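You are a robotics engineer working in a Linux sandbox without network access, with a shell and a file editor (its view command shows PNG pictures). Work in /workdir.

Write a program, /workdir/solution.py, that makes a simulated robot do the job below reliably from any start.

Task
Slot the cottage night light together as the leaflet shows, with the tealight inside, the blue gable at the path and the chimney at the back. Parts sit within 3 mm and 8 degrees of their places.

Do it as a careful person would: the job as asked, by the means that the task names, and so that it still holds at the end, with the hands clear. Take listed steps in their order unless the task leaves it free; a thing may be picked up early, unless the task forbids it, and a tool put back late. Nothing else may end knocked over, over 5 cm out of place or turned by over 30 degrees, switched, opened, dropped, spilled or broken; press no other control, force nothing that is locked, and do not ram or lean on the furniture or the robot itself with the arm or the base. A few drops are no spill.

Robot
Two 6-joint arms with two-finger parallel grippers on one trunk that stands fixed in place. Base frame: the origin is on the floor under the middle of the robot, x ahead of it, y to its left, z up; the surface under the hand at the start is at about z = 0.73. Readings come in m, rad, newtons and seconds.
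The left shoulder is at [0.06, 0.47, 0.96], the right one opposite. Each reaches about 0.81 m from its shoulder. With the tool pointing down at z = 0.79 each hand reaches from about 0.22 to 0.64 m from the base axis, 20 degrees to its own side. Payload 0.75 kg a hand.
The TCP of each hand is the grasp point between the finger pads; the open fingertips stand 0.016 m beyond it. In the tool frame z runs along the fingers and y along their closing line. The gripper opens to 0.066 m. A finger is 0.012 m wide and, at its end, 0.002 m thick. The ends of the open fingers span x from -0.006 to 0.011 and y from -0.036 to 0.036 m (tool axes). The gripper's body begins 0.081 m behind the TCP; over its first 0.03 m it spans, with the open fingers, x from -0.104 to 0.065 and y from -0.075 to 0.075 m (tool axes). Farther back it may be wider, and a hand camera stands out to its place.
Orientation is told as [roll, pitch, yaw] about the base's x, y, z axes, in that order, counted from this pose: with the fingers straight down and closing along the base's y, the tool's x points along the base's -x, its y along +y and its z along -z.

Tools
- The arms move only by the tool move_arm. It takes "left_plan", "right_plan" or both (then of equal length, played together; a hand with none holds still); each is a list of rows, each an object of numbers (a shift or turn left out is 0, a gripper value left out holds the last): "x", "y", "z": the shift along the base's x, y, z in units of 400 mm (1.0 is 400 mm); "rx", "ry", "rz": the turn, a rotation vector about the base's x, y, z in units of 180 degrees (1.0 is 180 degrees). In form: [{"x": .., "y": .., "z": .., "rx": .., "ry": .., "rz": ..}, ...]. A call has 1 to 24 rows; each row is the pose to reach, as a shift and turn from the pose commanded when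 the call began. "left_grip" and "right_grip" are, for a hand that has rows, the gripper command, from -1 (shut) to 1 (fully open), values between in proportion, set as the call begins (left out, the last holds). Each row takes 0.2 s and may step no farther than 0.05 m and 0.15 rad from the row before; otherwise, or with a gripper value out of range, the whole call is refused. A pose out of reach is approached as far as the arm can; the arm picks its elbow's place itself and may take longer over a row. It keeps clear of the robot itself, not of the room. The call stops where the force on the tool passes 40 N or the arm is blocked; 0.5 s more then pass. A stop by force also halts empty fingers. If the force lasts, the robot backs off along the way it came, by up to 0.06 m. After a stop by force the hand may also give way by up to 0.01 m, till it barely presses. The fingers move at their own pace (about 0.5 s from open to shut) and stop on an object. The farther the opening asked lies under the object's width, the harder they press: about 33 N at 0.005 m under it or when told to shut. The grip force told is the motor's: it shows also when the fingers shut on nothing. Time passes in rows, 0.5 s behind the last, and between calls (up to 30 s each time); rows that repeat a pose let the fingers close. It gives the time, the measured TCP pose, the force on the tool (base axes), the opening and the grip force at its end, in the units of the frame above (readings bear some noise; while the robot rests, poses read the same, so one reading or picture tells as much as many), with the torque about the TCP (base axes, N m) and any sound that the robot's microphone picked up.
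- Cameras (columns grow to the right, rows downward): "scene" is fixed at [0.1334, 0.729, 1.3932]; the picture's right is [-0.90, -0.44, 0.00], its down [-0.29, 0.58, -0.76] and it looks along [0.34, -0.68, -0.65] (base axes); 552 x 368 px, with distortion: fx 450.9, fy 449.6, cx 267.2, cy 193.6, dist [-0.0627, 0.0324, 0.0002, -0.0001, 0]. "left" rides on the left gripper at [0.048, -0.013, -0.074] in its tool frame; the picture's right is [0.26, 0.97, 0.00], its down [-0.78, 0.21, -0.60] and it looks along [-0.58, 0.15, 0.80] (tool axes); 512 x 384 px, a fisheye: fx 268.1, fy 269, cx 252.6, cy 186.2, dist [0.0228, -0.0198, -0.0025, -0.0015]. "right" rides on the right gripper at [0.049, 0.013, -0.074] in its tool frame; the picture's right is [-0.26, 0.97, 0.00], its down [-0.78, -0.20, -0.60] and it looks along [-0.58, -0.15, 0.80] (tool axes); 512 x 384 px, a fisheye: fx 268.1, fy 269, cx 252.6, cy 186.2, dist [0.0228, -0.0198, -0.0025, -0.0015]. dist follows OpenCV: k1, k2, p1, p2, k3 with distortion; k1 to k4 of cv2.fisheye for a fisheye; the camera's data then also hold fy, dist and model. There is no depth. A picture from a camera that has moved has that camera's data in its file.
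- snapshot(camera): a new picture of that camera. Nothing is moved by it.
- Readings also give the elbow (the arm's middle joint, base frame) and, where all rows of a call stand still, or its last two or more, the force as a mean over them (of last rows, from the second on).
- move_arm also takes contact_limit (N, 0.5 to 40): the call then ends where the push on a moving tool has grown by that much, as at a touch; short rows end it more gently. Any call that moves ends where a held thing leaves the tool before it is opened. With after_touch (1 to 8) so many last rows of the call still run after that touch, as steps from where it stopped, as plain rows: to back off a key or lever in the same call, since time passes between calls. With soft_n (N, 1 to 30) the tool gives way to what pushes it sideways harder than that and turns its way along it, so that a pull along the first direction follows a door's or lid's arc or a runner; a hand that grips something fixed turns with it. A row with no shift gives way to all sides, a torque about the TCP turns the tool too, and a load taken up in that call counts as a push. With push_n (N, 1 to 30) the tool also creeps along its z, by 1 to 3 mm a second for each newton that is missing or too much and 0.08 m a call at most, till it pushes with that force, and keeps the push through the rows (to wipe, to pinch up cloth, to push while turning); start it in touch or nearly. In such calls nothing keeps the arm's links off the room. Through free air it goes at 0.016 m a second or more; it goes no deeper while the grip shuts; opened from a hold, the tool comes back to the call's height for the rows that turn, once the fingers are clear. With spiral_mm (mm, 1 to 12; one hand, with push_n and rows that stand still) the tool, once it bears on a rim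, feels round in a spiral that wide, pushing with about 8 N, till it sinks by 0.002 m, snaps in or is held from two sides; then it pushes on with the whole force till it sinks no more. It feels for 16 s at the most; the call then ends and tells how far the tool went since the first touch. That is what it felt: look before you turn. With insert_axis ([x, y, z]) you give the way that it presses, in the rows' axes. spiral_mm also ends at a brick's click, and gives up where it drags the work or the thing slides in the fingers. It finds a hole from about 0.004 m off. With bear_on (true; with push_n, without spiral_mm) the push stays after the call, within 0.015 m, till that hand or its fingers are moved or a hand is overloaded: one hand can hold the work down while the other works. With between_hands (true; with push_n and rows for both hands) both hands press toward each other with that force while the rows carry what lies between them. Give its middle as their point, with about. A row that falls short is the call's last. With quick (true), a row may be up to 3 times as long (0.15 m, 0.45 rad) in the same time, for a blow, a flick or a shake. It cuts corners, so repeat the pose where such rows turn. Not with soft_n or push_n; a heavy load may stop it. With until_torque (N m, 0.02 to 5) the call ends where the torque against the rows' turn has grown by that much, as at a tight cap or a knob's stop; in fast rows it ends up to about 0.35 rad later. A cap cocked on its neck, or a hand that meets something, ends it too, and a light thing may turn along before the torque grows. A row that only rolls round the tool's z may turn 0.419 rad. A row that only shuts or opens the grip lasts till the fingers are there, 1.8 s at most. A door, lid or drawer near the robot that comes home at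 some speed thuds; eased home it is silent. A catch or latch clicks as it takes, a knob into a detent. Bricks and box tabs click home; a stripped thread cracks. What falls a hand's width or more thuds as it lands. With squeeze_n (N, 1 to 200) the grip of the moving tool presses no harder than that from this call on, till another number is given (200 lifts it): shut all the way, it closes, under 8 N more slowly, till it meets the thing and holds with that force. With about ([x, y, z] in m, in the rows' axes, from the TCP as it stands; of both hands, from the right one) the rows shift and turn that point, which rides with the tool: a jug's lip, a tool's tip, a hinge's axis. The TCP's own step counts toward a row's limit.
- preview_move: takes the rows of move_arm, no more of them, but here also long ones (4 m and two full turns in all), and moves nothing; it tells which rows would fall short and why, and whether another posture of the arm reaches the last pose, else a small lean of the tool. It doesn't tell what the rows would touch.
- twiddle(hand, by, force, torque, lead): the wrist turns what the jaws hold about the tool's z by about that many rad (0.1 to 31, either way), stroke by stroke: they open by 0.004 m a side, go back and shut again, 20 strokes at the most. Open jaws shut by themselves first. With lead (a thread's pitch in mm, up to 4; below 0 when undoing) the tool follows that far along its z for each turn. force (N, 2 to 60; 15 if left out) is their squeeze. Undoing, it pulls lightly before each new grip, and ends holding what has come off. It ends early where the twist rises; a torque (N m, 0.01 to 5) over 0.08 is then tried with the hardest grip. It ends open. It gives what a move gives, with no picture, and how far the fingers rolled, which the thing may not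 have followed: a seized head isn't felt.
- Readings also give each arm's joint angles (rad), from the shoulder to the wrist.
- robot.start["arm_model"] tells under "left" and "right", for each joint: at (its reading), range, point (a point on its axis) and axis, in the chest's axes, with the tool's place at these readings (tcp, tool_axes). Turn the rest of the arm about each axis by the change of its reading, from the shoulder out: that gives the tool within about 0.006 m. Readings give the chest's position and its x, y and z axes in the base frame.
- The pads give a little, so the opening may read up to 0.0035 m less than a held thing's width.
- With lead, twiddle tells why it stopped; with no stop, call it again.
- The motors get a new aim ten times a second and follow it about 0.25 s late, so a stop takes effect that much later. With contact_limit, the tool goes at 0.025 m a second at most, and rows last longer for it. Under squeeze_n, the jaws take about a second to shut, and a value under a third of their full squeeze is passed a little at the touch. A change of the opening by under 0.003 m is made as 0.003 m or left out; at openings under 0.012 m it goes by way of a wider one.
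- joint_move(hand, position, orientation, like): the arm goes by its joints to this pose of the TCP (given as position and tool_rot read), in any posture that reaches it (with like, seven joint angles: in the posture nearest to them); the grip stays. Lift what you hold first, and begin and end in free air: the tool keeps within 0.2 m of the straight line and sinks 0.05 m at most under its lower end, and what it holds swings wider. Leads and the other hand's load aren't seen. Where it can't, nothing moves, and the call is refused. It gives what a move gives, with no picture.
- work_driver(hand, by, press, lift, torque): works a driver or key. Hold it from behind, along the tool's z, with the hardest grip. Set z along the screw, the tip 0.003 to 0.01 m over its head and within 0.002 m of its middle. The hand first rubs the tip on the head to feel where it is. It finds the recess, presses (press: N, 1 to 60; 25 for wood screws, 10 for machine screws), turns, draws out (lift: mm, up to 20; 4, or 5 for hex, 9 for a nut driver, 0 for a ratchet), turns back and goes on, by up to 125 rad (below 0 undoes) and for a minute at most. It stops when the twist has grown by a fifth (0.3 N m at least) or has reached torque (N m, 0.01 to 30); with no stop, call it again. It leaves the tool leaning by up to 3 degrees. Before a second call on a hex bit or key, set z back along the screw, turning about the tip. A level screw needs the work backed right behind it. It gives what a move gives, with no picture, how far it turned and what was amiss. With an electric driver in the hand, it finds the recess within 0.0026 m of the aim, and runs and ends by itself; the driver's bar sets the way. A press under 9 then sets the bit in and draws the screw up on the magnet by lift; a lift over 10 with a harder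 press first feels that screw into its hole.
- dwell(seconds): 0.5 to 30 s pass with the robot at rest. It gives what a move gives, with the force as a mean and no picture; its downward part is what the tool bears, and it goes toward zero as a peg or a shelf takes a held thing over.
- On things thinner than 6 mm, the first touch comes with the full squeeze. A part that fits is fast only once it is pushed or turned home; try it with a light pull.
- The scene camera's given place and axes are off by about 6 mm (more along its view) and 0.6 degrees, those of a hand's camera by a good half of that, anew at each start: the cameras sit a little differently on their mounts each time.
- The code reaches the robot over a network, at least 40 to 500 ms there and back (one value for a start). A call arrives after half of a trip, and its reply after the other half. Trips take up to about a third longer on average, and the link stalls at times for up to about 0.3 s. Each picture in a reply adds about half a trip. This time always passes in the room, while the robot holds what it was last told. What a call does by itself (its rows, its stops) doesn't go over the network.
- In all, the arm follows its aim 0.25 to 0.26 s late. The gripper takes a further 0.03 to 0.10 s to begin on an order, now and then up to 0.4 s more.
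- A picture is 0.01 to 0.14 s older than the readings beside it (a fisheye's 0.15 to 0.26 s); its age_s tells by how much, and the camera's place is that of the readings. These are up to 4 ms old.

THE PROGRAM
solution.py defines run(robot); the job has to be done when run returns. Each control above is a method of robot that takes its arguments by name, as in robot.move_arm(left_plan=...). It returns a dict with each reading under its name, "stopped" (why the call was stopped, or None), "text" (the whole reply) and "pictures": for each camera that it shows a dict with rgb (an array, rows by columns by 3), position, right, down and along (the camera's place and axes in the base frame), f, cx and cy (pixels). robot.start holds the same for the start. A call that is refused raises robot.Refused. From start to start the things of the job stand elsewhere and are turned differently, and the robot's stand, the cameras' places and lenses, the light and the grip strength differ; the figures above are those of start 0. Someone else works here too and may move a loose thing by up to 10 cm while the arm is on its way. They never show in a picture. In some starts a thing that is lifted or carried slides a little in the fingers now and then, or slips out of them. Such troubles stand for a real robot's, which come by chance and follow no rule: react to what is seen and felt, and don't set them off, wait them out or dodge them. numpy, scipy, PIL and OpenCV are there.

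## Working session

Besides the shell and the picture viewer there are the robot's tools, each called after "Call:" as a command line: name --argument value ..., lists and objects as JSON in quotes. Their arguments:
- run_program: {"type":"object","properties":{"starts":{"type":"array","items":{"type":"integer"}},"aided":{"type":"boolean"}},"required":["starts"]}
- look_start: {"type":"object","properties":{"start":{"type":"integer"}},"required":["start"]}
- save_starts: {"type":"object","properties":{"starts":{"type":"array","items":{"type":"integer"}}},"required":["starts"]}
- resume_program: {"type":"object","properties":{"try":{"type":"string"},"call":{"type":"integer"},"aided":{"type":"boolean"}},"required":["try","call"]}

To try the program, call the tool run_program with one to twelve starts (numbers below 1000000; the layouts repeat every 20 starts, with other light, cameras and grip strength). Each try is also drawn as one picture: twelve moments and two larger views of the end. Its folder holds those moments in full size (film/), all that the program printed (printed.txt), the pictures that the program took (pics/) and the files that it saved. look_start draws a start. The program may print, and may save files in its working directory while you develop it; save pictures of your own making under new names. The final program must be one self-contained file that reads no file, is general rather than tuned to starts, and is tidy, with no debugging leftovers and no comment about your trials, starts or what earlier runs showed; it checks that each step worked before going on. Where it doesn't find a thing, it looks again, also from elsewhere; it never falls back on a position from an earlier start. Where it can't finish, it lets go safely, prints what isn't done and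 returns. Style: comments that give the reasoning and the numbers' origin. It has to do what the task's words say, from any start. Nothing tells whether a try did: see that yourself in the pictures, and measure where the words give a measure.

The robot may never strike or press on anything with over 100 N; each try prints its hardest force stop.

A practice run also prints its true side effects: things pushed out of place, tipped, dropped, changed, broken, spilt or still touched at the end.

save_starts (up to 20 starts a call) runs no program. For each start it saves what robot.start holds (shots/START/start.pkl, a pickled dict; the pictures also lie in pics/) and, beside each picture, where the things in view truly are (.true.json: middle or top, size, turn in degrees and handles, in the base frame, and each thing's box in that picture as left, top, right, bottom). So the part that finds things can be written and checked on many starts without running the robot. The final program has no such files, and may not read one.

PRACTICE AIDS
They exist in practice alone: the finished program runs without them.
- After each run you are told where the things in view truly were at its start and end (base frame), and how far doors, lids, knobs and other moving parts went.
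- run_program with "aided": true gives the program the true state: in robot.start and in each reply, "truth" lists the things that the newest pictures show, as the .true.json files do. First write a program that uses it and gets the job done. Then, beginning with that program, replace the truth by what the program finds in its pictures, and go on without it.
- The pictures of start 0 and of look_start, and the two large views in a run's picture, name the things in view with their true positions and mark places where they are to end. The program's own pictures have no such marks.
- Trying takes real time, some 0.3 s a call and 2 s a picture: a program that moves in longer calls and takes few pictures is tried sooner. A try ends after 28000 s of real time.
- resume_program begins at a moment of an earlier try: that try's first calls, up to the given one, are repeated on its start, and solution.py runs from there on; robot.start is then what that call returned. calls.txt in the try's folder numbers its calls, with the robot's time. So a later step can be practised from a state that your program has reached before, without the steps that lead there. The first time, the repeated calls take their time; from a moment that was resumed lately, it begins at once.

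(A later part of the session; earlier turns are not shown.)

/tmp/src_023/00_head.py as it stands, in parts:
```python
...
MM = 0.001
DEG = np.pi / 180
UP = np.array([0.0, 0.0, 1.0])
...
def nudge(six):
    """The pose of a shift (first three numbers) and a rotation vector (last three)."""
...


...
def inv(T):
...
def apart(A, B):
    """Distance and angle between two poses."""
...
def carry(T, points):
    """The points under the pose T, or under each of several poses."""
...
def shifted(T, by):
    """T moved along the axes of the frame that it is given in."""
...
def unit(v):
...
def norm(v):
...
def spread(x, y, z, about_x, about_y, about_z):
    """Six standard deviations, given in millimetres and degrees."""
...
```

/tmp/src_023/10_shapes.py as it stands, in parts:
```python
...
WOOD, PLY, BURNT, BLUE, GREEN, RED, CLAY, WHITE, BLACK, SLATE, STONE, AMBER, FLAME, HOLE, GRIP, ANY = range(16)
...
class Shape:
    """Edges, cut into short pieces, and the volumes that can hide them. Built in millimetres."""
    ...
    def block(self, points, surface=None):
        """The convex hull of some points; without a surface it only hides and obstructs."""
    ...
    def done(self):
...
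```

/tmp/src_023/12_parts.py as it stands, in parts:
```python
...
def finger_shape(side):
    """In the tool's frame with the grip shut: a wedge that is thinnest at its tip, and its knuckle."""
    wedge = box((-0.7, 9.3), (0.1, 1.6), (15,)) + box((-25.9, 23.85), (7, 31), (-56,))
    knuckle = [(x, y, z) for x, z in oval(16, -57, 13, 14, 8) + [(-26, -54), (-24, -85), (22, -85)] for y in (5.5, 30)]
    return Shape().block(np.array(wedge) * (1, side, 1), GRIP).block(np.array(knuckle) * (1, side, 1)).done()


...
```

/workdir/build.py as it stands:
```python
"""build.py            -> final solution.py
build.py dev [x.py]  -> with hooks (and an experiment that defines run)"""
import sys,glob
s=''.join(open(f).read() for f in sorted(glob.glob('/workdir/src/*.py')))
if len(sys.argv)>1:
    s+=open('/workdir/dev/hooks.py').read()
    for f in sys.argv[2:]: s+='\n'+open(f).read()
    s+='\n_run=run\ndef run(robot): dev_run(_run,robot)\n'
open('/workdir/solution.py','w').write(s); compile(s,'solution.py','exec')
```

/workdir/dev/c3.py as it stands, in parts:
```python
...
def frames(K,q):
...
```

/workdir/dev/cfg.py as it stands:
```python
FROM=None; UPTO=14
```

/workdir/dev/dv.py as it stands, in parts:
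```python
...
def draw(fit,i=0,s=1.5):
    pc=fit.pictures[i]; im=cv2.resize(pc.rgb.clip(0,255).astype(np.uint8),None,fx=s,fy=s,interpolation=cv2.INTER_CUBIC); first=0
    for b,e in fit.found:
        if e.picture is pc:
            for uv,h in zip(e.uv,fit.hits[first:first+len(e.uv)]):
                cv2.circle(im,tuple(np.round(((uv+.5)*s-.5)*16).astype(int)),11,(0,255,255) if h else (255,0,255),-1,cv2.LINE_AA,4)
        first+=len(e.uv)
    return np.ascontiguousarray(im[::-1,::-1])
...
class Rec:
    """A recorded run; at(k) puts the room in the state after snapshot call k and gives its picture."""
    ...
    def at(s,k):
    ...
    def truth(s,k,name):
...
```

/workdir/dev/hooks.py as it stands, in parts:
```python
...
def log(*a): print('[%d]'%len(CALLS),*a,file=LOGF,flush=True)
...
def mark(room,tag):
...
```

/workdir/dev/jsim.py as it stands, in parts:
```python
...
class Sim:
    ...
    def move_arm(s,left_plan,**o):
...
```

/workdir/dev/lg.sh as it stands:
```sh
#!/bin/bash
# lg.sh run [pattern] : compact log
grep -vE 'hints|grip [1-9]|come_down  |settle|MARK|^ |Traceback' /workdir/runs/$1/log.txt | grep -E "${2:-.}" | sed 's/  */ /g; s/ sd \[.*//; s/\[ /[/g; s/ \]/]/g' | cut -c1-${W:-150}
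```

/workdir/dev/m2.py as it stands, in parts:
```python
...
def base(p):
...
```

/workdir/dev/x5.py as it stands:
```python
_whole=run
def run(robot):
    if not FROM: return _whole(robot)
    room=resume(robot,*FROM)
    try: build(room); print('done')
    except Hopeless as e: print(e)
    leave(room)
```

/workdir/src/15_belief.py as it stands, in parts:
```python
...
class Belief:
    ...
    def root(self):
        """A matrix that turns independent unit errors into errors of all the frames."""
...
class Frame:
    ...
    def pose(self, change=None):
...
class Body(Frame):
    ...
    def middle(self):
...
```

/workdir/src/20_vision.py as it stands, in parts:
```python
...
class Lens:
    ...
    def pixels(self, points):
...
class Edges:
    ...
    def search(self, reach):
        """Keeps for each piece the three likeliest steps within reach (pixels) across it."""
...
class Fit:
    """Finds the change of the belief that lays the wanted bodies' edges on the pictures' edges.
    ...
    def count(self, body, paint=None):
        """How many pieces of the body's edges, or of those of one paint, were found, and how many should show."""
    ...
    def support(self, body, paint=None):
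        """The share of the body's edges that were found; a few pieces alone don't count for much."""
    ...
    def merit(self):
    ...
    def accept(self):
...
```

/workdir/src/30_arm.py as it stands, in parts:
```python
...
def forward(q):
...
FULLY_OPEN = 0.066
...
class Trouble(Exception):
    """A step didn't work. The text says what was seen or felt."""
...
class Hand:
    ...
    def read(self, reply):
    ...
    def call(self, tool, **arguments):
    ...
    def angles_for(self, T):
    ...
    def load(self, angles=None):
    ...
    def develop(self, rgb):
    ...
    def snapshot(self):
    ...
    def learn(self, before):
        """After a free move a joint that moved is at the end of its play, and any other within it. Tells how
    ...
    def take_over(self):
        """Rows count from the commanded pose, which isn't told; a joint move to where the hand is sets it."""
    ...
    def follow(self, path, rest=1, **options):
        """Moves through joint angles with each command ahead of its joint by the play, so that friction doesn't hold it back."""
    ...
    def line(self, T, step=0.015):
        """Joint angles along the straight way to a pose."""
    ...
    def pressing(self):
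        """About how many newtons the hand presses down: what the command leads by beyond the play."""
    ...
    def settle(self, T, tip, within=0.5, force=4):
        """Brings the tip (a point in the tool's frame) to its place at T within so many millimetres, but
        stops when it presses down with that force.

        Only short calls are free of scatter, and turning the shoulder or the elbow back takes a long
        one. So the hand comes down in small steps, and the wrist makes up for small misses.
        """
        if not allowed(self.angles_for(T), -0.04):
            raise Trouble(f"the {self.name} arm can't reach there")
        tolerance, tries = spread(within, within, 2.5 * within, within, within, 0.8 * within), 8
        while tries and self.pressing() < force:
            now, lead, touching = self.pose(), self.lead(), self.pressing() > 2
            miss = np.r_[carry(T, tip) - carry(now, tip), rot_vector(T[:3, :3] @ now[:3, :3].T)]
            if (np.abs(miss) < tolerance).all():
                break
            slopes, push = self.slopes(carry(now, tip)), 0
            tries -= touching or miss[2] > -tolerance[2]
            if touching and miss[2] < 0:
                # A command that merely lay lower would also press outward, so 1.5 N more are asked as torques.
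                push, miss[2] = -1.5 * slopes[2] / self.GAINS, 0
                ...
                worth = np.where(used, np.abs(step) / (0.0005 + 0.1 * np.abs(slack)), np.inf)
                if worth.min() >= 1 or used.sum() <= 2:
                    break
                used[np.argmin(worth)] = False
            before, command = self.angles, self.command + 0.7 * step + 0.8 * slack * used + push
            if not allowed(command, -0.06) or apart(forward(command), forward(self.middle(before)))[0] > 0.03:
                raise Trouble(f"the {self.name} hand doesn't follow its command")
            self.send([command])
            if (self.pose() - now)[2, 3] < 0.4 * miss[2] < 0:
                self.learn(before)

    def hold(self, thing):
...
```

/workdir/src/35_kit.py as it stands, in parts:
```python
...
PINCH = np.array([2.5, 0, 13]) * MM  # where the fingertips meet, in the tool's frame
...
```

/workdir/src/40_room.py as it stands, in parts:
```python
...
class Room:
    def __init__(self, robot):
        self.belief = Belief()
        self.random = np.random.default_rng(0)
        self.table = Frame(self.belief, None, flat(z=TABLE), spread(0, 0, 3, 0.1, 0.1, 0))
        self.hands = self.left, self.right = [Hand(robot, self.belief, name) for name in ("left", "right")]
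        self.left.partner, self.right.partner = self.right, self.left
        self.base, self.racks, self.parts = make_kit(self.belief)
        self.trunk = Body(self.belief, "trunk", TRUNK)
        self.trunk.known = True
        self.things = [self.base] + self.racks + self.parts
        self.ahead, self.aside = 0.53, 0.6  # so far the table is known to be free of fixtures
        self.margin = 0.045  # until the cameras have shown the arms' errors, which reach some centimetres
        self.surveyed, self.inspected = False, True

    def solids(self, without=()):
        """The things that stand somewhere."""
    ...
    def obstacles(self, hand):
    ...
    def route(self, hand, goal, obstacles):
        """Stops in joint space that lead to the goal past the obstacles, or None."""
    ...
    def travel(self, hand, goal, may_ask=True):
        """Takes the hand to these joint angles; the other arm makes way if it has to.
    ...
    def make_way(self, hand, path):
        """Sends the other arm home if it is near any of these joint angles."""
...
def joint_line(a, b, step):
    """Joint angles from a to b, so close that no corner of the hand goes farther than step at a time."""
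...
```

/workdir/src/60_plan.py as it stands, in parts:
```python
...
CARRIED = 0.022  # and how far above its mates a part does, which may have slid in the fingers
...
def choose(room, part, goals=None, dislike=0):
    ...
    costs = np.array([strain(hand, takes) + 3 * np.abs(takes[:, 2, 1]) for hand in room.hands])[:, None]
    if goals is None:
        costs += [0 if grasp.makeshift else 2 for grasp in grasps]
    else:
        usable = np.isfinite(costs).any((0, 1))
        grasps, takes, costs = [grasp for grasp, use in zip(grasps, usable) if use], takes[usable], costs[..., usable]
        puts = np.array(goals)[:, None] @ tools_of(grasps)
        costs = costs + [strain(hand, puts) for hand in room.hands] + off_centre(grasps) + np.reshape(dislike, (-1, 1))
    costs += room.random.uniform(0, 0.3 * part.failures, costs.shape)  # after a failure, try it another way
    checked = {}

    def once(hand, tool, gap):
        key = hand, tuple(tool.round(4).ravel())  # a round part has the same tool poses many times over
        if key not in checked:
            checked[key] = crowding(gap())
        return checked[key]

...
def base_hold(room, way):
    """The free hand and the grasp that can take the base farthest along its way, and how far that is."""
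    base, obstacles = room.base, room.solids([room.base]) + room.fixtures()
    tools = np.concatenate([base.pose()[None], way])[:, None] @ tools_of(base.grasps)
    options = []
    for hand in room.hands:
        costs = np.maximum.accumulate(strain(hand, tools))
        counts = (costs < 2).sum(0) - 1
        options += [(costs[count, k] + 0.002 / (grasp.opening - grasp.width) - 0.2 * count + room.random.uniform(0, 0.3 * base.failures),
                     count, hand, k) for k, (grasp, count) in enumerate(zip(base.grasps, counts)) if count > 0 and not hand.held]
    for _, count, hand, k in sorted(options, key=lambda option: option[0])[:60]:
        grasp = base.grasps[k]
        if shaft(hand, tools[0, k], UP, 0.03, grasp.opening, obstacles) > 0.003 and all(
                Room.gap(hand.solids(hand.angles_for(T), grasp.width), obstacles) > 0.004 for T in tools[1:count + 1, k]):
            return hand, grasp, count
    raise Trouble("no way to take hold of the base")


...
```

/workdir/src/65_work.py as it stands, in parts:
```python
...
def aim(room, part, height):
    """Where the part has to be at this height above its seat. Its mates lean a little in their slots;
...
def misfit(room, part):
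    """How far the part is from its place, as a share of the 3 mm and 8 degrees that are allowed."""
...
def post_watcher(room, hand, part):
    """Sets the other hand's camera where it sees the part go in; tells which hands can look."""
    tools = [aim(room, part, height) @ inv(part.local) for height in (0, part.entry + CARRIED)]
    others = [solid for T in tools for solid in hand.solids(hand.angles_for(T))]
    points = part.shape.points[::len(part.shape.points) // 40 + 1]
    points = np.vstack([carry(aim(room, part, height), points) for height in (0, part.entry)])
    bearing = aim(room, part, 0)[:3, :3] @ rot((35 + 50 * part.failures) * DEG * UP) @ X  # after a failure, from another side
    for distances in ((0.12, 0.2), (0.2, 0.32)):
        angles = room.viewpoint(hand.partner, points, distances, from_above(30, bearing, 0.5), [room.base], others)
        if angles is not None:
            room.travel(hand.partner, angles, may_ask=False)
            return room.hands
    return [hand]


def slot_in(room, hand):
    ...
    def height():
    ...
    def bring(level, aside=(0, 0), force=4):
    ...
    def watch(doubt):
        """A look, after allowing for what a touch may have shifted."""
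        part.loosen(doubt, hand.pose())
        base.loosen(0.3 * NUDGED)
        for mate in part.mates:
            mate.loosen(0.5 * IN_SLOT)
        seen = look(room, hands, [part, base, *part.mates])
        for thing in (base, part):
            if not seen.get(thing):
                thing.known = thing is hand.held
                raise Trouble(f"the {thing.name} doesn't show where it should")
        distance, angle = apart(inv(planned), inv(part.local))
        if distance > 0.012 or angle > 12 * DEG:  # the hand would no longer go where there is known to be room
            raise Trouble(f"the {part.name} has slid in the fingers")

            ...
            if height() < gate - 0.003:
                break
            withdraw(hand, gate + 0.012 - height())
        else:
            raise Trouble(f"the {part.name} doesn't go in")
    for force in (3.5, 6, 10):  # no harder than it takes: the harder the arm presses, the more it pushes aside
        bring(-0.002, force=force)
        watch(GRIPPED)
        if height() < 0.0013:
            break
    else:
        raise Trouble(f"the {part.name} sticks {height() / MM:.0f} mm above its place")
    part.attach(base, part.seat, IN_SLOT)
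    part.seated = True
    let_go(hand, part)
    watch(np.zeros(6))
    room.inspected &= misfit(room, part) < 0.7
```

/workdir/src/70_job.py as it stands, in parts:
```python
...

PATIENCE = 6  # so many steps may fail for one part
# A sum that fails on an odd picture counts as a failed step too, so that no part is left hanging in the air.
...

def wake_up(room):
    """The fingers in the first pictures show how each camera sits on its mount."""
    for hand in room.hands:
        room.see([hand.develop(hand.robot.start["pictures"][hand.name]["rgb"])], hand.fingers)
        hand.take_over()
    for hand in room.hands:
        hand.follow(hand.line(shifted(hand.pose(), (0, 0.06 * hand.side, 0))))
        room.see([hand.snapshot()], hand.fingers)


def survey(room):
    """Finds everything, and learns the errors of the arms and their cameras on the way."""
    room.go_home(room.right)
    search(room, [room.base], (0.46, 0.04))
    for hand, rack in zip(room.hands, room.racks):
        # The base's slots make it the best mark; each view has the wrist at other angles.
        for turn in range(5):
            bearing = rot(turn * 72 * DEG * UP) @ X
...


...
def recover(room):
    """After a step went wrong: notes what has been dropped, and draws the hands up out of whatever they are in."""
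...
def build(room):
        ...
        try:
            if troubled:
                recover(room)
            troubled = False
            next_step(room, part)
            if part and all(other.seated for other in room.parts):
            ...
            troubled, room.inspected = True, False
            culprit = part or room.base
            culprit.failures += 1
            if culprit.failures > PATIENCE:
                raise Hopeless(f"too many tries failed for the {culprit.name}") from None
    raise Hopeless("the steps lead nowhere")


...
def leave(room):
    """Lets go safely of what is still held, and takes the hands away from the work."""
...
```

View /workdir/v/a.png

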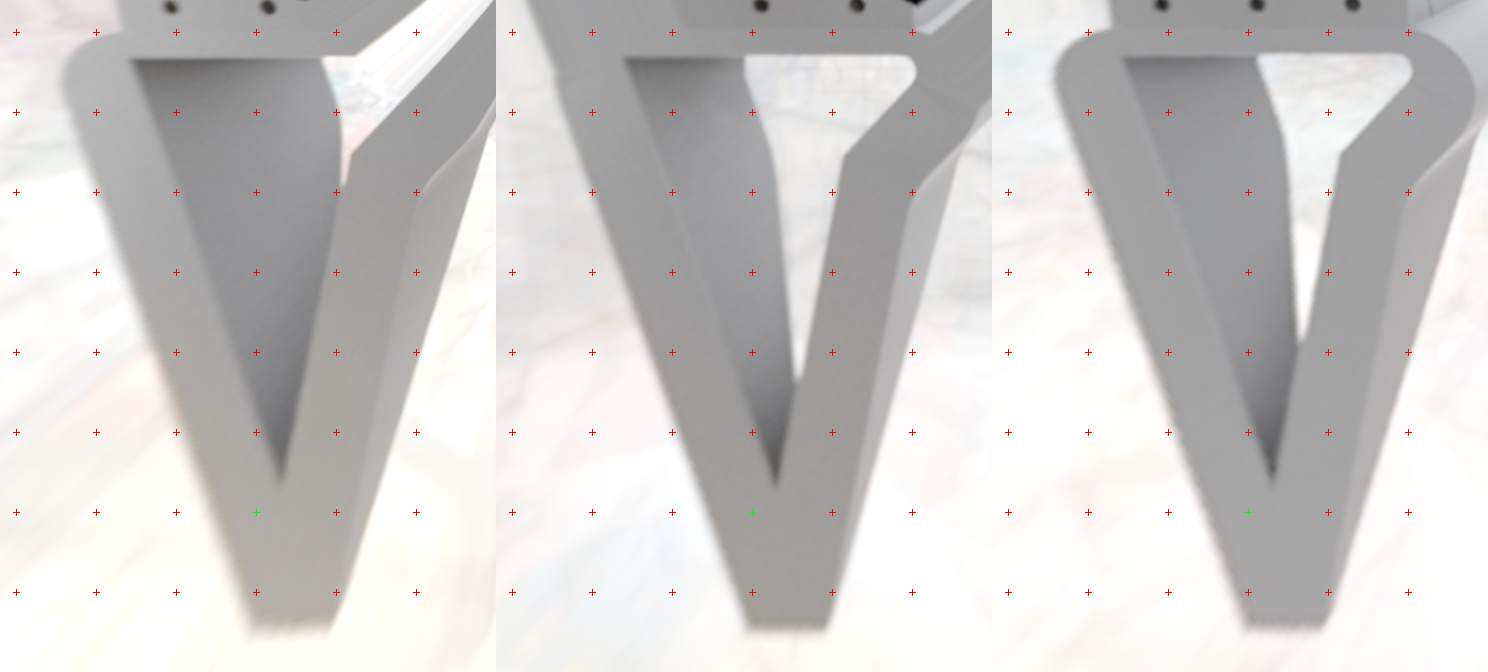

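```bash
cd /workdir; python - <<'E'
def sub(f,a,b,n=1):
    s=open(f).read(); assert s.count(a)>=1,(f,a); assert n==0 or s.count(a)==n,(f,a,s.count(a)); open(f,'w').write(s.replace(a,b))
sub('src/12_parts.py','''    """In the tool's frame with the grip shut: a wedge that is thinnest at its tip, and its knuckle."""''','''    """In the tool's frame with the grip shut: a wedge that is thinnest at its tip, its cut-out and its knuckle."""''')
sub('src/12_parts.py','''    return Shape().block(np.array(wedge) * (1, side, 1), GRIP).block(np.array(knuckle) * (1, side, 1)).done()
''','''    cut_out = [(3.05, 1.85, -3), (-15.4, 7, -56), (14.1, 7, -56)]
    wedge, knuckle, cut_out, inward = (np.multiply(points, (1, side, 1)) for points in (wedge, knuckle, cut_out, unit((0, -71, -6.9))))
    return Shape().block(wedge, GRIP).mark(cut_out, inward, HOLE, GRIP).block(knuckle).done()
''')
sub('src/65_work.py','''        if distance > 0.012 or angle > 12 * DEG:  # the hand would no longer go where there is known to be room
''','''        if hand.held and (distance > 0.012 or angle > 12 * DEG):  # the hand would go where there may be no room
''')
E
cd dev; export OMP_NUM_THREADS=1 OPENBLAS_NUM_THREADS=1; cat > c6.py <<'E'
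"""first finger calibration on all start pictures"""
from dv import *
class S: pass
seen=set(); rows=[]
for f in sorted(glob.glob('/workdir/runs/02[0-9]_*/rec.pkl'))[::-1]:
    n=f.split('start')[1].split('/')[0]
    if n in seen: continue
    R=pickle.load(open(f,'rb'))
    if R['calls'][0][0]=='old': continue
    seen.add(n); s=S(); s.start=R['start']; last=R['states'][max(R['states'])]
    for i in (0,1):
        room=Room(s); h=room.hands[i]; final=last['frames'][room.belief.frames.index(h.camera)][1]
        pcs=[h.develop(s.start['pictures'][h.name]['rgb'])]
        k=[k for k in sorted(R['states']) if R['calls'][k-1][1]['camera']==h.name][0]
        pcs.append(h.develop(cv2.imdecode(R['calls'][k-1][2]['pictures'][h.name]['rgb'],1)))
        fits=sorted((Fit(pcs,h.fingers,seed) for seed in range(8)),key=Fit.merit)[::-1]
        tips=lambda L:h.lens.pixels(carry(inv(L),[(.004,-.033,.015),(.004,.033,.015)]))
        loc=[h.camera.local@nudge((f.root@f.x)[h.camera.slot]) for f in fits]
        d=[np.abs(tips(L)-tips(loc[0])).max() for L in loc]; alt=next((f.merit() for f,e in zip(fits,d) if e>2.5),-999)
        e=carry(loc[0]@inv(final),PINCH)-PINCH
        rows.append((int(n),i,fits[0].merit(),alt,sum(e_<2.5 for e_ in d),*[fits[0].support(b) for b in h.fingers],*e*1e3))
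A=np.array(rows); print(len(A),'mean',A[:,2:].mean(0),'sd',A[:,2:].std(0))
for r in A:
    if r[2]-r[3]<80 or r[4]<5 or np.abs(r[7:]).max()>1.2 or r[5:7].min()<.55: print(r)
E
python c6.py
```

```text
52 mean [ 413.5  -861.68    7.65    0.92    0.91   -0.03   -0.08   -0.11] sd [ 31.42 350.81   1.12   0.04   0.04   0.29   0.43   0.97]
[ 35.     1.   355.96  29.54   3.     0.81   0.92  -0.08  -0.03   0.07]
[ 31.     1.   368.07 109.74   2.     0.84   0.9   -0.02   0.03   0.  ]
[  28.      0.    428.97 -999.      8.      0.94    0.91    2.02   -3.15   -6.98]
```

```bash
cd /workdir; python - <<'E'
def sub(f,a,b,n=1):
    s=open(f).read(); assert s.count(a)>=1,(f,a); assert n==0 or s.count(a)==n,(f,a,s.count(a)); open(f,'w').write(s.replace(a,b))
f='src/70_job.py'
s=open(f).read(); i=s.index('def wake_up'); j=s.index('def survey')
s=s[:i]+'''def wake_up(room):
    """The fingers, seen before two backgrounds, show how each camera sits on its mount.

    All later steps rest on this, so the best of many fits is taken.
    """
    for hand in room.hands:
        hand.take_over()
        hand.follow(hand.line(shifted(hand.pose(), (0, 0.06 * hand.side, 0))))
        pictures = [hand.develop(hand.robot.start["pictures"][hand.name]["rgb"]), hand.snapshot()]
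        max((Fit(pictures, hand.fingers, seed) for seed in range(16)), key=Fit.merit).accept()


'''+s[j:]
open(f,'w').write(s)
sub(f,'PATIENCE = 6 ','PATIENCE = 10 ')
sub(f,'''        try:
            if troubled:
                recover(room)
''','''        culprit = part or room.base
        room.setbacks = culprit.failures
        try:
            if troubled:
                recover(room)
''')
sub(f,'''            culprit = part or room.base
            culprit.failures += 1
''','''            culprit.failures += 1
''')
sub('src/40_room.py','''        self.surveyed, self.inspected = False, True
''','''        self.surveyed, self.inspected = False, True
        self.setbacks = 0  # failed steps on the way to the present part; the more, the more are other ways tried
''')
sub('src/60_plan.py','0.3 * part.failures, costs.shape)  # after a failure, try it another way','0.5 * room.setbacks, costs.shape)')
sub('src/60_plan.py','room.random.uniform(0, 0.3 * base.failures)','room.random.uniform(0, room.setbacks)')
sub('src/65_work.py','''(35 + 50 * part.failures) * DEG * UP) @ X  # after a failure, from another side''','''(35 + 50 * room.setbacks) * DEG * UP) @ X''')
E
python - <<'E'
import glob,re,numpy as np
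for f in sorted(glob.glob('/workdir/runs/02[0234]_*/log.txt')):
    out=[];n=0
    for l in open(f):
        m=re.search(r'SLIDE (.*?) \[(.*?)\] \[(.*?)\]',l)
        if m:
            n+=1; a=np.array(m[2].split(),float); b=np.array(m[3].split(),float)
            if np.linalg.norm(a)>2.5 or abs(b[1])>5: out.append('%s x%.0f z%.0f r%.0f'%(m[1][:6],a[0],a[2],b[1]))
    if out: print(f.split('/')[3],n,out)
E
grep -l "left the tool" runs/*/log.txt
```

```text
020_start13 14 ['blue g x0 z6 r-1', 'window x-0 z9 r1', 'tabbed x-1 z4 r0', 'pointe x1 z4 r4', 'pointe x3 z-0 r0', 'fence x1 z3 r1']
020_start2 14 ['window x1 z6 r-1']
020_start6 14 ['tabbed x0 z4 r0']
020_start8 14 ['window x0 z4 r0']
022_start1 14 ['pointe x2 z-1 r-0']
022_start19 14 ['tealig x-1 z2 r0', 'pointe x3 z-0 r-0']
023_start24 14 ['chimne x1 z4 r5']
023_start29 15 ['side w x-0 z6 r1', 'pointe x1 z3 r2', 'pointe x5 z-2 r-0']
023_start31 15 ['side w x0 z4 r0', 'pointe x1 z2 r3', 'fence x-1 z5 r-0']
024_start22 15 ['blue g x1 z6 r-0', 'tabbed x-1 z6 r-3', 'fence x-0 z3 r-0']
024_start31 14 ['tealig x-1 z2 r0', 'blue g x0 z6 r-0', 'side w x-0 z5 r1', 'roof x1 z4 r1']
024_start33 14 ['fence x3 z1 r-0']
024_start35 14 ['blue g x1 z6 r1', 'window x-0 z3 r0', 'pointe x4 z-1 r-0']
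024_start38 14 ['pointe x2 z-1 r0']
runs/018_start0/log.txt
runs/020_start9/log.txt
```

```bash
cd /workdir; c(){ sed 's/  */ /g; s/ sd \[.*//; s/\[ /[/g; s/ \]/]/g' | cut -c1-125; }; grep -B8 -m1 'come_down TROUBLE the fingers met' runs/024_start22/log.txt | c; echo; grep -E 'INSPECTED' runs/024_start22/log.txt | sed -n '5,8p' | c;  awk '/slot_in (left|right) roof/{p=1} p{print; if(/slot_in TROUBLE/) exit}' runs/024_start22/log.txt | c; echo; grep -B14 -m1 'slot_in TROUBLE the pointed tree half sticks' runs/024_start26/log.txt | c
```

```text
[550] INSPECTED tea0.7 blu0.3 win0.4 sid0.7 sid0.6
[551] MARK step roof
[551] > park roof
[551] > come_down right roof lean 17
[554] fit073 ok roof 0.78(267) chi 5.2
[555] grip 20.8 -> 21.2 moved [-0.9 0.1 -0.4]
[557] settle 1 calls [0.4 -1.2 -2.3] -> [-0.5 -0.1 -0.1 -0. -0.1 0.1] p0.5
[559] settle 1 calls [-1.8 -1.1 -4.9] -> [0. -0.7 -2.9 0.1 -0.3 0.1] p4.3
[560] < come_down TROUBLE the fingers met something on their way to the roof

[550] INSPECTED tea0.7 blu0.3 win0.4 sid0.7 sid0.6
[573] INSPECTED tea0.7 blu0.4 win0.6 sid0.7 sid0.6
[753] INSPECTED tea0.7 blu0.3 win0.7 sid0.8 sid1.0
[813] INSPECTED tea0.7 blu0.8 win0.7 sid0.6 sid0.9 roo0.9
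[641] > slot_in right roof
[648] fit081 ok roof 0.84(391) base 0.89(344) blue g 0.51(67) window 0.73(236) side w 0.77(95) side w 0.69(51) chi 15.5
[648] look off [0.1 -0.5 32.9] [-0.1 0.5 -0.]
[648] SLIDE roof [0.1 -0.1 -0.2] [0.2 0.1 0.3]
[649] pressed 1 calls [-0.2 0.6 -15.9] -> [-2.1 -0.7 -16.4 -0.2 -0. 0.] p4.4
[653] fit082 ok roof 0.85(392) base 0.89(342) window 0.71(235) side w 0.74(95) side w 0.71(52) chi 6.5
[653] look off [0.9 0.5 33.9] [0.1 0.1 -0.]
[660] pressed 7 calls [-1. -0.4 -19.9] -> [0.5 0. -1.1 0.3 -0.1 -0.] p4.0
[660] pressed 0 calls [0.5 0.1 -8.1] -> [0.5 0.1 -8.1 0.3 -0.1 -0.] p4.0
[674] settle 13 calls [0.4 -0.6 -5.] -> [-0.7 0.5 -0.8 0.1 0.2 -0.2] p-2.1
[678] fit083 ok roof 0.85(428) base 0.88(350) blue g 0.00(6) window 0.69(234) side w 0.79(78) side w 0.70(36) chi 5.6
[678] look off [0.3 -0.7 18.4] [0. -0.3 0.1]
[692] settle 14 calls [-0.3 0.8 -4.4] -> [-0.7 0.3 -1.5 0.1 -0. 0.2] p-0.1
[695] pressed 3 calls [-0.7 0.3 -8.5] -> [0.5 0.3 -2.2 -0.1 0.1 -0.4] p4.7
[701] settle 5 calls [0.1 0.7 -5.2] -> [0.3 0.2 0.4 0.3 -0.1 0.] p1.6
[705] fit084 ok roof 0.85(428) base 0.87(355) blue g 0.00(1) window 0.60(236) side w 0.77(68) side w 0.74(31) chi 2.5
[705] look off [-0.4 -0.9 16.6] [-0.4 0.2 0.]
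[715] settle 10 calls [1.1 1.6 -2.6] -> [0.2 -0.4 -0.4 -0.3 -0. 0.1] p-0.2
[725] settle 10 calls [0.2 -0.3 -7.4] -> [0.2 0.4 0.3 0.1 0.1 -0.1] p0.3
[728] pressed 3 calls [-1.1 0.4 -8.7] -> [-0.3 2.6 -2.5 0.3 -0.3 0.3] p3.8
[732] fit085 ok roof 0.84(433) base 0.88(384) blue g 0.00(0) window 0.78(126) side w 0.82(53) side w 0.66(20) chi 5.4
[732] look off [0.2 -2.4 -0.2] [0. 0.1 -0.4]
[734] grip 20.8 -> 21.2 moved [0.1 0.2 -0.4]
[739] fit086 ok roof 0.85(453) base 0.86(408) blue g 0.00(0) window 0.77(125) side w 0.77(52) side w 0.72(21) chi 26.1
[739] look off [0.5 -3.1 -0.3] [0.1 0.1 -0.2]
[739] < slot_in TROUBLE the roof has slid in the fingers

[1151] settle 7 calls [-0.9 -0. -2.9] -> [0.1 -0.1 0.6 -0.1 -0.1 -0.] p0.1
[1155] fit122 ok pointe 0.79(118) base 0.93(249) tabbed 0.59(184) chi 4.0
[1155] look off [-0.3 -0.2 34.9] [-0.3 0.3 0.]
[1158] settle 3 calls [0.9 -1.1 -2.9] -> [-0.1 -0.2 -0.3 -0. -0.1 -0.1] p0.1
[1169] settle 11 calls [-0.1 -0.2 -7.3] -> [-0.5 0.1 -0.8 -0.1 0.2 0.2] p-3.8
[1181] pressed 12 calls [-0.9 1.1 -27.8] -> [-2.2 -0.7 -3.9 -0.5 0.2 0.1] p3.7
[1185] fit123 ok pointe 0.86(92) base 0.93(219) tabbed 0.67(103) chi 19.3
[1185] look off [-1. 1.2 2.6] [0.1 1.6 0.2]
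[1190] pressed 5 calls [-1.8 -1. -4.6] -> [-0.7 0.3 -3.6 0. -0.1 -0.] p7.7
[1194] fit124 ok pointe 0.73(92) base 0.94(213) tabbed 0.73(119) chi 4.9
[1194] look off [-0.8 0.9 3.2] [0.3 -0.1 0.1]
[1208] settle 14 calls [-1.2 -0.7 -5.2] -> [0. -0.5 -3.6 0.1 -0. -0.1] p2.4
[1212] fit125 ok pointe 0.81(92) base 0.95(210) tabbed 0.65(128) chi 9.4
[1212] look off [-1. -0.5 2.1] [-0.2 -0.3 0.1]
[1212] < slot_in TROUBLE the pointed tree half sticks 2 mm above its place
```

```bash
cd /workdir/dev; export OMP_NUM_THREADS=1 OPENBLAS_NUM_THREADS=1; cat > t2.py <<'E'
from dv import *
for run,ks in (('024_start26',(1185,1194,1212)),('023_start31',(1016,1031,1050))):
    r=Rec(run)
    for k in ks:
        t=r.truth(k,'pointed tree half'); r.at(k); p=[h.held for h in r.room.hands if h.held][0]
        t=min(t,key=lambda t:norm(p.middle()-t['centre'])); print(run,k,np.array(t['centre'])*1e3,t.get('tilt'),(p.middle()*1e3).round(1))
PLAY=Hand.PLAY
for f in sorted(glob.glob('/workdir/runs/024_*/rec.pkl')):
    M=pickle.load(open(f,'rb'))['moves']; out=[]
    for side in ('left','right'):
        S=[];Rr=[]
        for name,k,a,c0,cs,b,o,opt,bias in M:
            if name==side and apart(forward(a),forward(b))[0]>.05 and len(cs)>4:
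                u=np.sort(np.unique(cs,axis=0,return_index=True)[1]); mv=cs[u[-1]]-cs[u[-3]]
                S.append(np.sign(mv)*(np.abs(mv)>.004)); Rr.append(cs[-1]-Hand.middle(b))
        S=np.array(S);Rr=np.array(Rr)
        out+=[(np.median(Rr[S[:,j]>0,j])-np.median(Rr[S[:,j]<0,j]))/2*1e3 for j in range(6)]
    print(f[14:26],np.round(out,1))
E
python t2.py
```

```text
024_start26 1185 [434.  75. 783.] 2 [437.8  74.7 783.9]
024_start26 1194 [434.  76. 783.] 1 [437.1  75.2 784.7]
024_start26 1212 [432.  76. 782.] 0 [435.1  75.5 783.8]
023_start31 1016 [431.  80. 789.] 0 [439.1  80.8 790. ]
023_start31 1031 [432.  80. 784.] 0 [439.8  80.7 784.3]
023_start31 1050 [429.  79. 783.] 0 [437.6  79.3 783.9]
024_start20/ [ 2.2 11.6  6.6  2.3  4.5  2.4  2.1 10.6  7.8  4.   2.7  1.5]
024_start22/ [ 1.  10.3  6.6  4.3  2.9  3.6  2.  10.2  8.8  4.5  2.   3.9]
024_start26/ [ 2.   9.3  7.   5.2  3.   2.3  2.7 11.6  6.4  4.   2.6  2.6]
024_start28/ [ 0.7 12.9  7.2  3.8  0.6  2.8  0.4 12.3  7.8  3.1  2.2  3.7]
024_start31/ [3.1 9.7 6.3 3.7 3.3 3.1 2.4 9.4 7.  2.9 3.8 3.1]
024_start32/ [ 2.1  9.7  8.8  4.5  4.6  3.5  1.6 12.7  8.6  4.9  4.7  3. ]
024_start33/ [ 2.8  9.6  4.3  3.6  4.5  3.6  1.4 11.5  7.3  4.4  1.9  2.7]
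024_start34/ [ 2.2  9.   5.9  2.7  2.6  3.1  0.9 10.   7.4  3.8  3.3  2.9]
024_start35/ [ 0.9 10.1  7.8  4.8  3.3  2.9  1.7 10.3  8.7  3.7  2.7  1.6]
024_start38/ [ 2.3 11.   5.9  3.7  2.6  2.8  1.3 10.2  5.7  3.9  3.   2.1]
```

```bash
cd /workdir; python - <<'E'
def sub(f,a,b,n=1):
    s=open(f).read(); assert s.count(a)>=1,(f,a); assert n==0 or s.count(a)==n,(f,a,s.count(a)); open(f,'w').write(s.replace(a,b))
f='src/30_arm.py'
sub(f,'''        tolerance, tries = spread(within, within, 2.5 * within, within, within, 0.8 * within), 8
        while tries and self.pressing() < force:
''','''        tolerance, tries, sinking = spread(within, within, 2.5 * within, within, within, 0.8 * within), 8, True
        while tries and self.pressing() < force + 2 * sinking:  # friction alone may pass for 2 N
''')
sub(f,'''            if (self.pose() - now)[2, 3] < 0.4 * miss[2] < 0:
                self.learn(before)
''','''            sinking = (self.pose() - now)[2, 3] < -0.0007
            if (self.pose() - now)[2, 3] < 0.4 * miss[2] < 0:
                self.learn(before)
''')
sub('src/65_work.py','''        if height() < 0.0013:
            break
    else:
        raise Trouble(f"the {part.name} sticks {height() / MM:.0f} mm above its place")
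''','''        if height() < 0.0013:
            break
    if height() > 0.0025:
        raise Trouble(f"the {part.name} sticks {height() / MM:.0f} mm above its place")
    if height() < 0.0013 and misfit(room, part) > 0.45:  # the roof has play along its ridge
        bring(0.0005)
''')
E
cat > dev/x8.py <<'E'
# drop test: DROPS = {start key or None: [(part index, where), ...]}; where: 'lift', 'mid', 'hover'
def drop(room,hand):
    r=hand.robot; row=[dict(x=0.)]*3
    log('DROP',hand.held.name,(hand.held.middle()*1e3).round(0))
    r.move_arm(**{hand.name+'_plan':row,hand.name+'_grip':float(np.clip(2*(hand.opening+.012)/FULLY_OPEN-1,-1,1))}); r.dwell(seconds=1.5)
    hand.call('move_arm',**{hand.name+'_plan':row*2,hand.name+'_grip':-1.}); hand.take_over()
    raise Trouble('the held thing left the tool')
_slot3=slot_in
def slot_in(room,hand):
    part=hand.held; k=room.parts.index(part)
    if k in DROPS:
        share=DROPS.pop(k); goal=hand.angles_for(aim(room,part,part.entry+CARRIED)@inv(part.local))
        if share>=1: room.travel(hand,goal)
        elif share>0:
            room.make_way(hand,[goal]); path=[hand.angles]
            for stop in room.route(hand,goal,room.obstacles(hand)): path+=list(joint_line(path[-1],stop,.02))
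            hand.follow(path[1:max(2,int(share*len(path)))])
        drop(room,hand)
    _slot3(room,hand)
E
grep -E 'MARK step' runs/024_start34/log.txt | awk '{printf "%s%s ",$1,$4}'
```

```text
[81]tealight [112]tealight [176]blue [177]blue [245]window [259]window [323]side [339]side [417]side [431]side [520]roof [535]roof [613]chimney [628]chimney [699]tabbed [714]tabbed [769]tabbed [783]tabbed [858]pointed [873]pointed [948]pointed [962]pointed [1071]snowman [1085]snowman [1135]fence [1150]fence [1217]fence [1231]fence [1325]end 
```

```bash
cd /workdir; grep -B6 -A3 "left the tool" runs/018_start0/log.txt | head -14 | cut -c1-150; k=$(grep -m1 "left the tool" runs/018_start0/log.txt | sed 's/^\[\([0-9]*\)\].*/\1/'); python dev/rc.py 018_start0 $((k-5)) $((k+1)) | sed 's/  */ /g' | cut -c1-170; grep -B3 -A2 "left the tool" runs/020_start9/log.txt | head -8 | cut -c1-150
```

```text
[476]   grip 20.8 -> 20.6 moved [ 0.  -1.1 -0.1]
[480]   settle 3 calls [ 0.   1.  -4.9] -> [-0.4 -0.3  1.2  0.2  0.2 -0.4] p-0.0
[485]   settle 4 calls [ 0.3 -0.4 -4.8] -> [-0.5 -0.1  0.2 -0.   0.1 -0. ] p0.2
[485] < come_down  1.3s
[487]   grip 0.0 -> 10.9 moved [ 0.3  0.1 -0.1]
[488] > slot_in right roof
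[490] STOPPED stopped in row 13 (right hand): the held thing left the tool; the commanded pose is now the measured one
[491] < slot_in TROUBLE the right arm was stopped: stopped in row 13 (right hand): the held thing left the tool; the commanded pose is now the measure
[491] Traceback (most recent call last):
  File "solution.py", line 2028, in dev_run
    try: body(r)
--
    ~~~~~~~~~^^^^^^^^^^^^^^^^^^^^^^^^^^^^^^^^^^^^^^^^^^^^
  File "solution.py", line 2005, in send
485 r 1 [ 657.1 -414. 789.9] [ -0.1 -21. 15.1] F [0.7 1.3 2.1] T [ -8. -14. 3.] o 20.6 g 0.1 
486 r 2 [ 657.5 -414.2 789.6] [ -0.2 -21.2 15.2] F [ 7.8 0.9 -1.1] T [ 7. 22. -1.] o 20.6 g 0.0 
487 r 4 [ 657.2 -414.2 789.6] [ -0.2 -21. 15.2] F [0.2 0.3 0.4] T [ -6. -13. 4.] o 10.9 g 33.1 -1.0 
488 r 7 [ 656.2 -414.2 816.8] [ 0. -20.6 15.4] F [ 2.1 0.6 -6.7] T [ 8. -23. -6.] o 10.9 g 32.7 
489 l 13 [332.8 353.1 984.6] [-2. -0.8 -2. ] F [ 7.8 -2.8 1.4] T [-17. -23. 0.] o 13.6 g 0.0 
490 r 24 [ 551.7 -128.2 935.1] [ 0.2 -20.6 55.4] F [-5.2 -3.6 -1.8] T [ 13. -15. -7.] o 0.0 g 26.3 stopped in row 13 (right hand): the held thing left the tool; the comma
491 r 0 [ 552.6 -128.7 935.4] [ -0.1 -20.6 55.5] F [ 1.9 0.1 -0.5] T [ 4. 15. 0.] o 0.0 g 25.7 
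[131] < drag_base TROUBLE the left arm was stopped: stopped in row 24 (left hand): the force on the tool passed its limit at 40 N (the readings are fr
[131] FAILED tealight the left arm was stopped: stopped in row 24 (left hand): the force on the tool passed its limit at 40 N (the readings are from a
[132]   grip 12.8 -> 13.2 moved [ 0.1 -0.1 -0.3]
[133] STOPPED stopped in row 2 (left hand): the held thing left the tool; the commanded pose is now the measured one
[134] Traceback (most recent call last):
  File "solution.py", line 2225, in run
--
                                ~~~~~^^^^^^^^^^^^^^^^
```

```bash
cd /workdir; echo "FROM=('024_start34',177); UPTO=2; DROPS={1:.6}" > dev/cfg.py; python build.py dev dev/cfg.py dev/x5.py dev/x8.py
```

```text
(no output)
```

Call:
resume_program --try "024_start34" --call 177 --aided true

```text
start 34: the program ran to its end; ended at 554 s after 125 calls; force stops 0; side effects: none; picture: runs/025_start34/film.png
truly, at the start (base frame, m): cottage base middle [0.486, 0.044, 0.738], turned -93.0 degrees; door gable middle [0.486, 0.427, 0.783], turned -89.0 degrees; side wall panel middle [0.419, 0.426, 0.76], turned -89.0 degrees; tabbed tree half middle [0.355, 0.425, 0.769], turned -89.0 degrees; picket fence middle [0.294, 0.424, 0.753], turned -89.0 degrees; window gable middle [0.487, 0.307, 0.783], turned -89.0 degrees; side wall panel middle [0.42, 0.306, 0.76], turned -89.0 degrees; tabbed tree half middle [0.357, 0.305, 0.769], turned -89.0 degrees; picket fence middle [0.296, 0.305, 0.753], turned -89.0 degrees; pointed tree half middle [0.425, -0.329, 0.769], turned -87.0 degrees; pointed tree half middle [0.49, -0.325, 0.769], turned -87.0 degrees; battery tealight middle [0.305, -0.237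, 0.762], turned -160.0 degrees; cottage roof middle [0.475, -0.187, 0.778], turned 17.0 degrees; chimney pot middle [0.337, -0.085, 0.743], turned -125.0 degrees; snowman figure middle [0.574, -0.392, 0.755], turned 180.0 degrees; roof board middle [0.39, -0.256, 0.736], turned -87.0 degrees
truly, at the end (base frame, m): cottage base middle [0.354, 0.057, 0.738], turned 0.0 degrees; door gable middle [0.354, 0.047, 0.785], turned 180.0 degrees; side wall panel middle [0.419, 0.426, 0.76], turned -89.0 degrees; tabbed tree half middle [0.355, 0.425, 0.769], turned -89.0 degrees; picket fence middle [0.294, 0.424, 0.753], turned -89.0 degrees; window gable middle [0.487, 0.307, 0.783], turned -89.0 degrees; side wall panel middle [0.421, 0.306, 0.76], turned -89.0 degrees; tabbed tree half middle [0.357, 0.305, 0.769], turned -89.0 degrees; picket fence middle [0.296, 0.305, 0.753], turned -89.0 degrees; pointed tree half middle [0.425, -0.329, 0.769], turned -87.0 degrees; pointed tree half middle [0.49, -0.325, 0.769], turned -87.0 degrees; battery tealight middle [0.355, 0.079, 0.756], turned 75.0 degrees; cottage roof middle [0.475, -0.187, 0.778], turned 17.0 degrees; chimney pot middle [0.337, -0.085, 0.743], turned -125.0 degrees; snowman figure middle [0.574, -0.392, 0.755], turned 180.0 degrees; wall board middle [0.39, 0.366, 0.736], turned -89.0 degrees
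the held thing left the tool
UPTO
```

```bash
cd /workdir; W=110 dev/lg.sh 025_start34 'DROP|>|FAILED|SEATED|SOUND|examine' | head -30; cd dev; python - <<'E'
from dv import *
r=Rec('025_start34')
for k in sorted(r.R['states'])[:9]: print(k,[(np.array(t['centre'])*1e3,t['yaw'],t.get('tilt')) for t in r.truth(k,'door gable')])
E
```

```text
[178] > come_down left blue gable lean 2
[191] grip 0.0 -> 2.9 moved [-0.1 0.5 -0.]
[196] DROP blue gable [447. 181. 919.]
[197] SOUND heard: thud
[200] FAILED blue gable the held thing left the tool
[202] > find_again blue gable
[202] > still_there blue gable
[209] > search ['blue gable']
[211] > examine blue gable [421.51 141.48 749.07]
[216] < examine True 1.1s
[217] > inspect
[218] > come_down left blue gable lean 8 makeshift w40
[231] grip 0.0 -> 38.9 moved [-0.1 -0. -0.1]
[232] > hand_over left
[232] > passing left
[233] > come_down right blue gable lean 57
[248] grip 0.0 -> 2.9 moved [-0.1 0.7 -0.]
[253] > slot_in right blue gable
[287] pressed 6 calls [0.2 -0. -7.5] -> [-0.1 -0.4 -1.9 0. 0.2 -0.1] p4.9
[298] SEATED blue gable off [-1. 0.2 1.2] yaw 179.6 tilt 0.2/0 | base off [-0.4 0.2 0.9] yaw -0.4 tilt 0.0/0 m
[298] > leave 
178 [(array([486., 427., 783.]), -89.0, 2)]
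181 [(array([486., 427., 783.]), -89.0, 2)]
202 [(array([423., 142., 747.]), -32.0, 78)]
205 [(array([423., 142., 747.]), -32.0, 78)]
207 [(array([423., 142., 747.]), -32.0, 78)]
209 [(array([423., 142., 747.]), -32.0, 78)]
211 [(array([423., 142., 747.]), -32.0, 78)]
213 [(array([423., 142., 747.]), -32.0, 78)]
216 [(array([423., 142., 747.]), -32.0, 78)]
```

View /workdir/runs/025_start34/film.png

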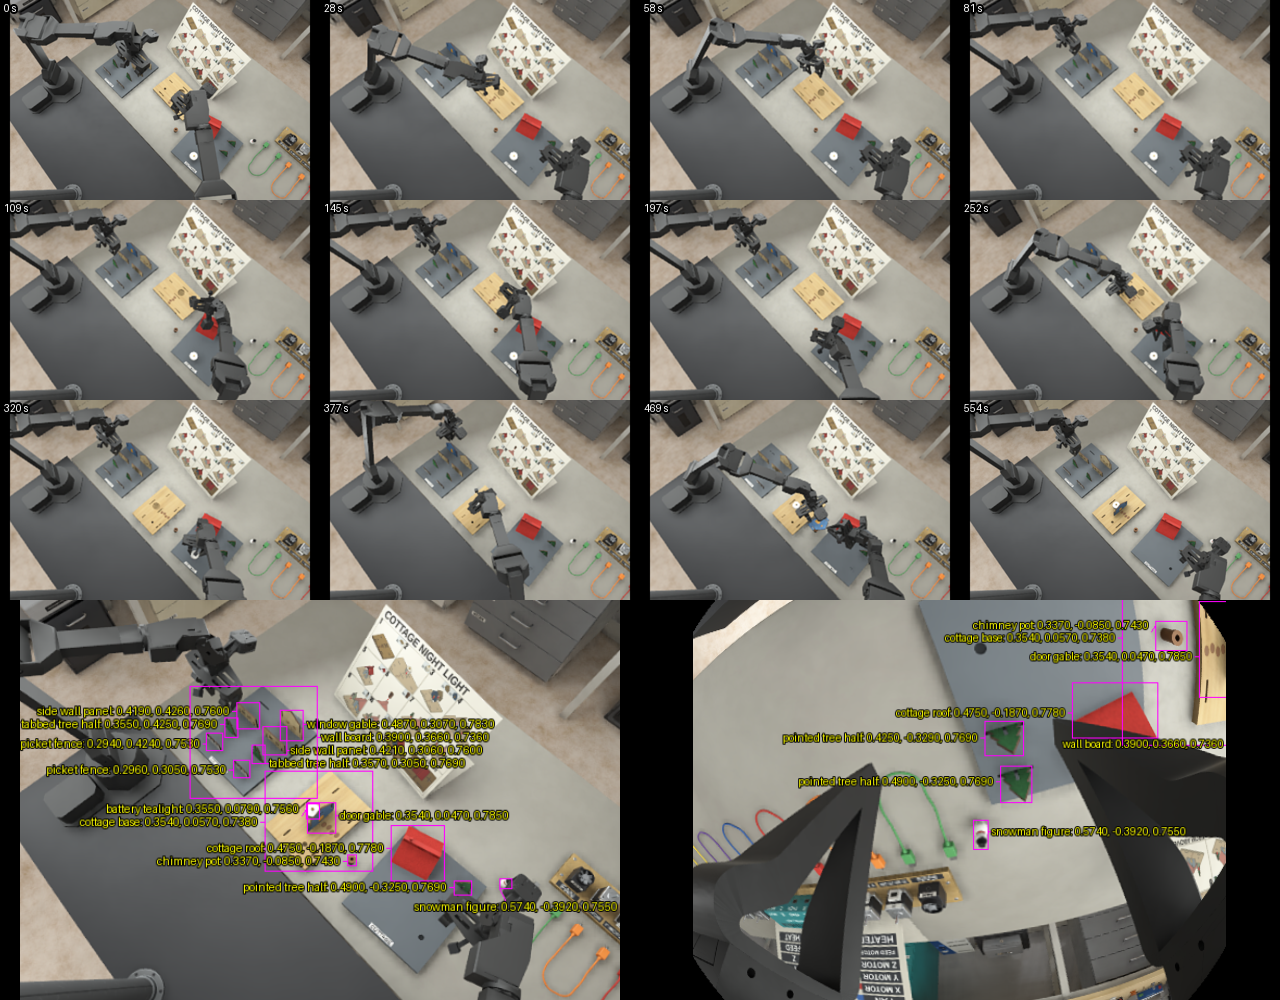

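```bash
cd /workdir; cat >> dev/x8.py <<'E'
if DROPS=='all':
    _build=build; _next3=next_step
    def print(*a): log('PRINT',*a)
    def build(room):
        global DROPS
        rnd=np.random.default_rng(int(room.left.robot.start['pictures']['left']['rgb'].sum())); DROPS={p:rnd.uniform(-.05,1.05) for p in room.parts}
        for _ in range(14):
            try: return _build(room)
            except Hopeless as e:
                bad=[next((p for p in room.parts if not p.seated),None)]; log('SKIP',e)
                if bad[0] is None: return
                bad+=[p for p in room.parts if not p.seated and set(p.mates)&set(bad)]; bad+=[p for p in room.parts if not p.seated and set(p.mates)&set(bad)]
                leave(room); room.inspected=True
                room.parts[:]=[p for p in room.parts if p not in bad]; room.things[:]=[p for p in room.things if p not in bad or p.known]
                for p in room.things:
                    if not p.known: log('SKIP lost',p.name); return
    PATIENCE=4
E
sed -i 's/part=hand.held; k=room.parts.index(part)/part=hand.held; k=part if part in DROPS else room.parts.index(part)/' dev/x8.py; echo "FROM=None; UPTO=14; DROPS='all'" > dev/cfg.py; python build.py dev dev/cfg.py dev/x5.py dev/x8.py
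```

```text
(no output)
```

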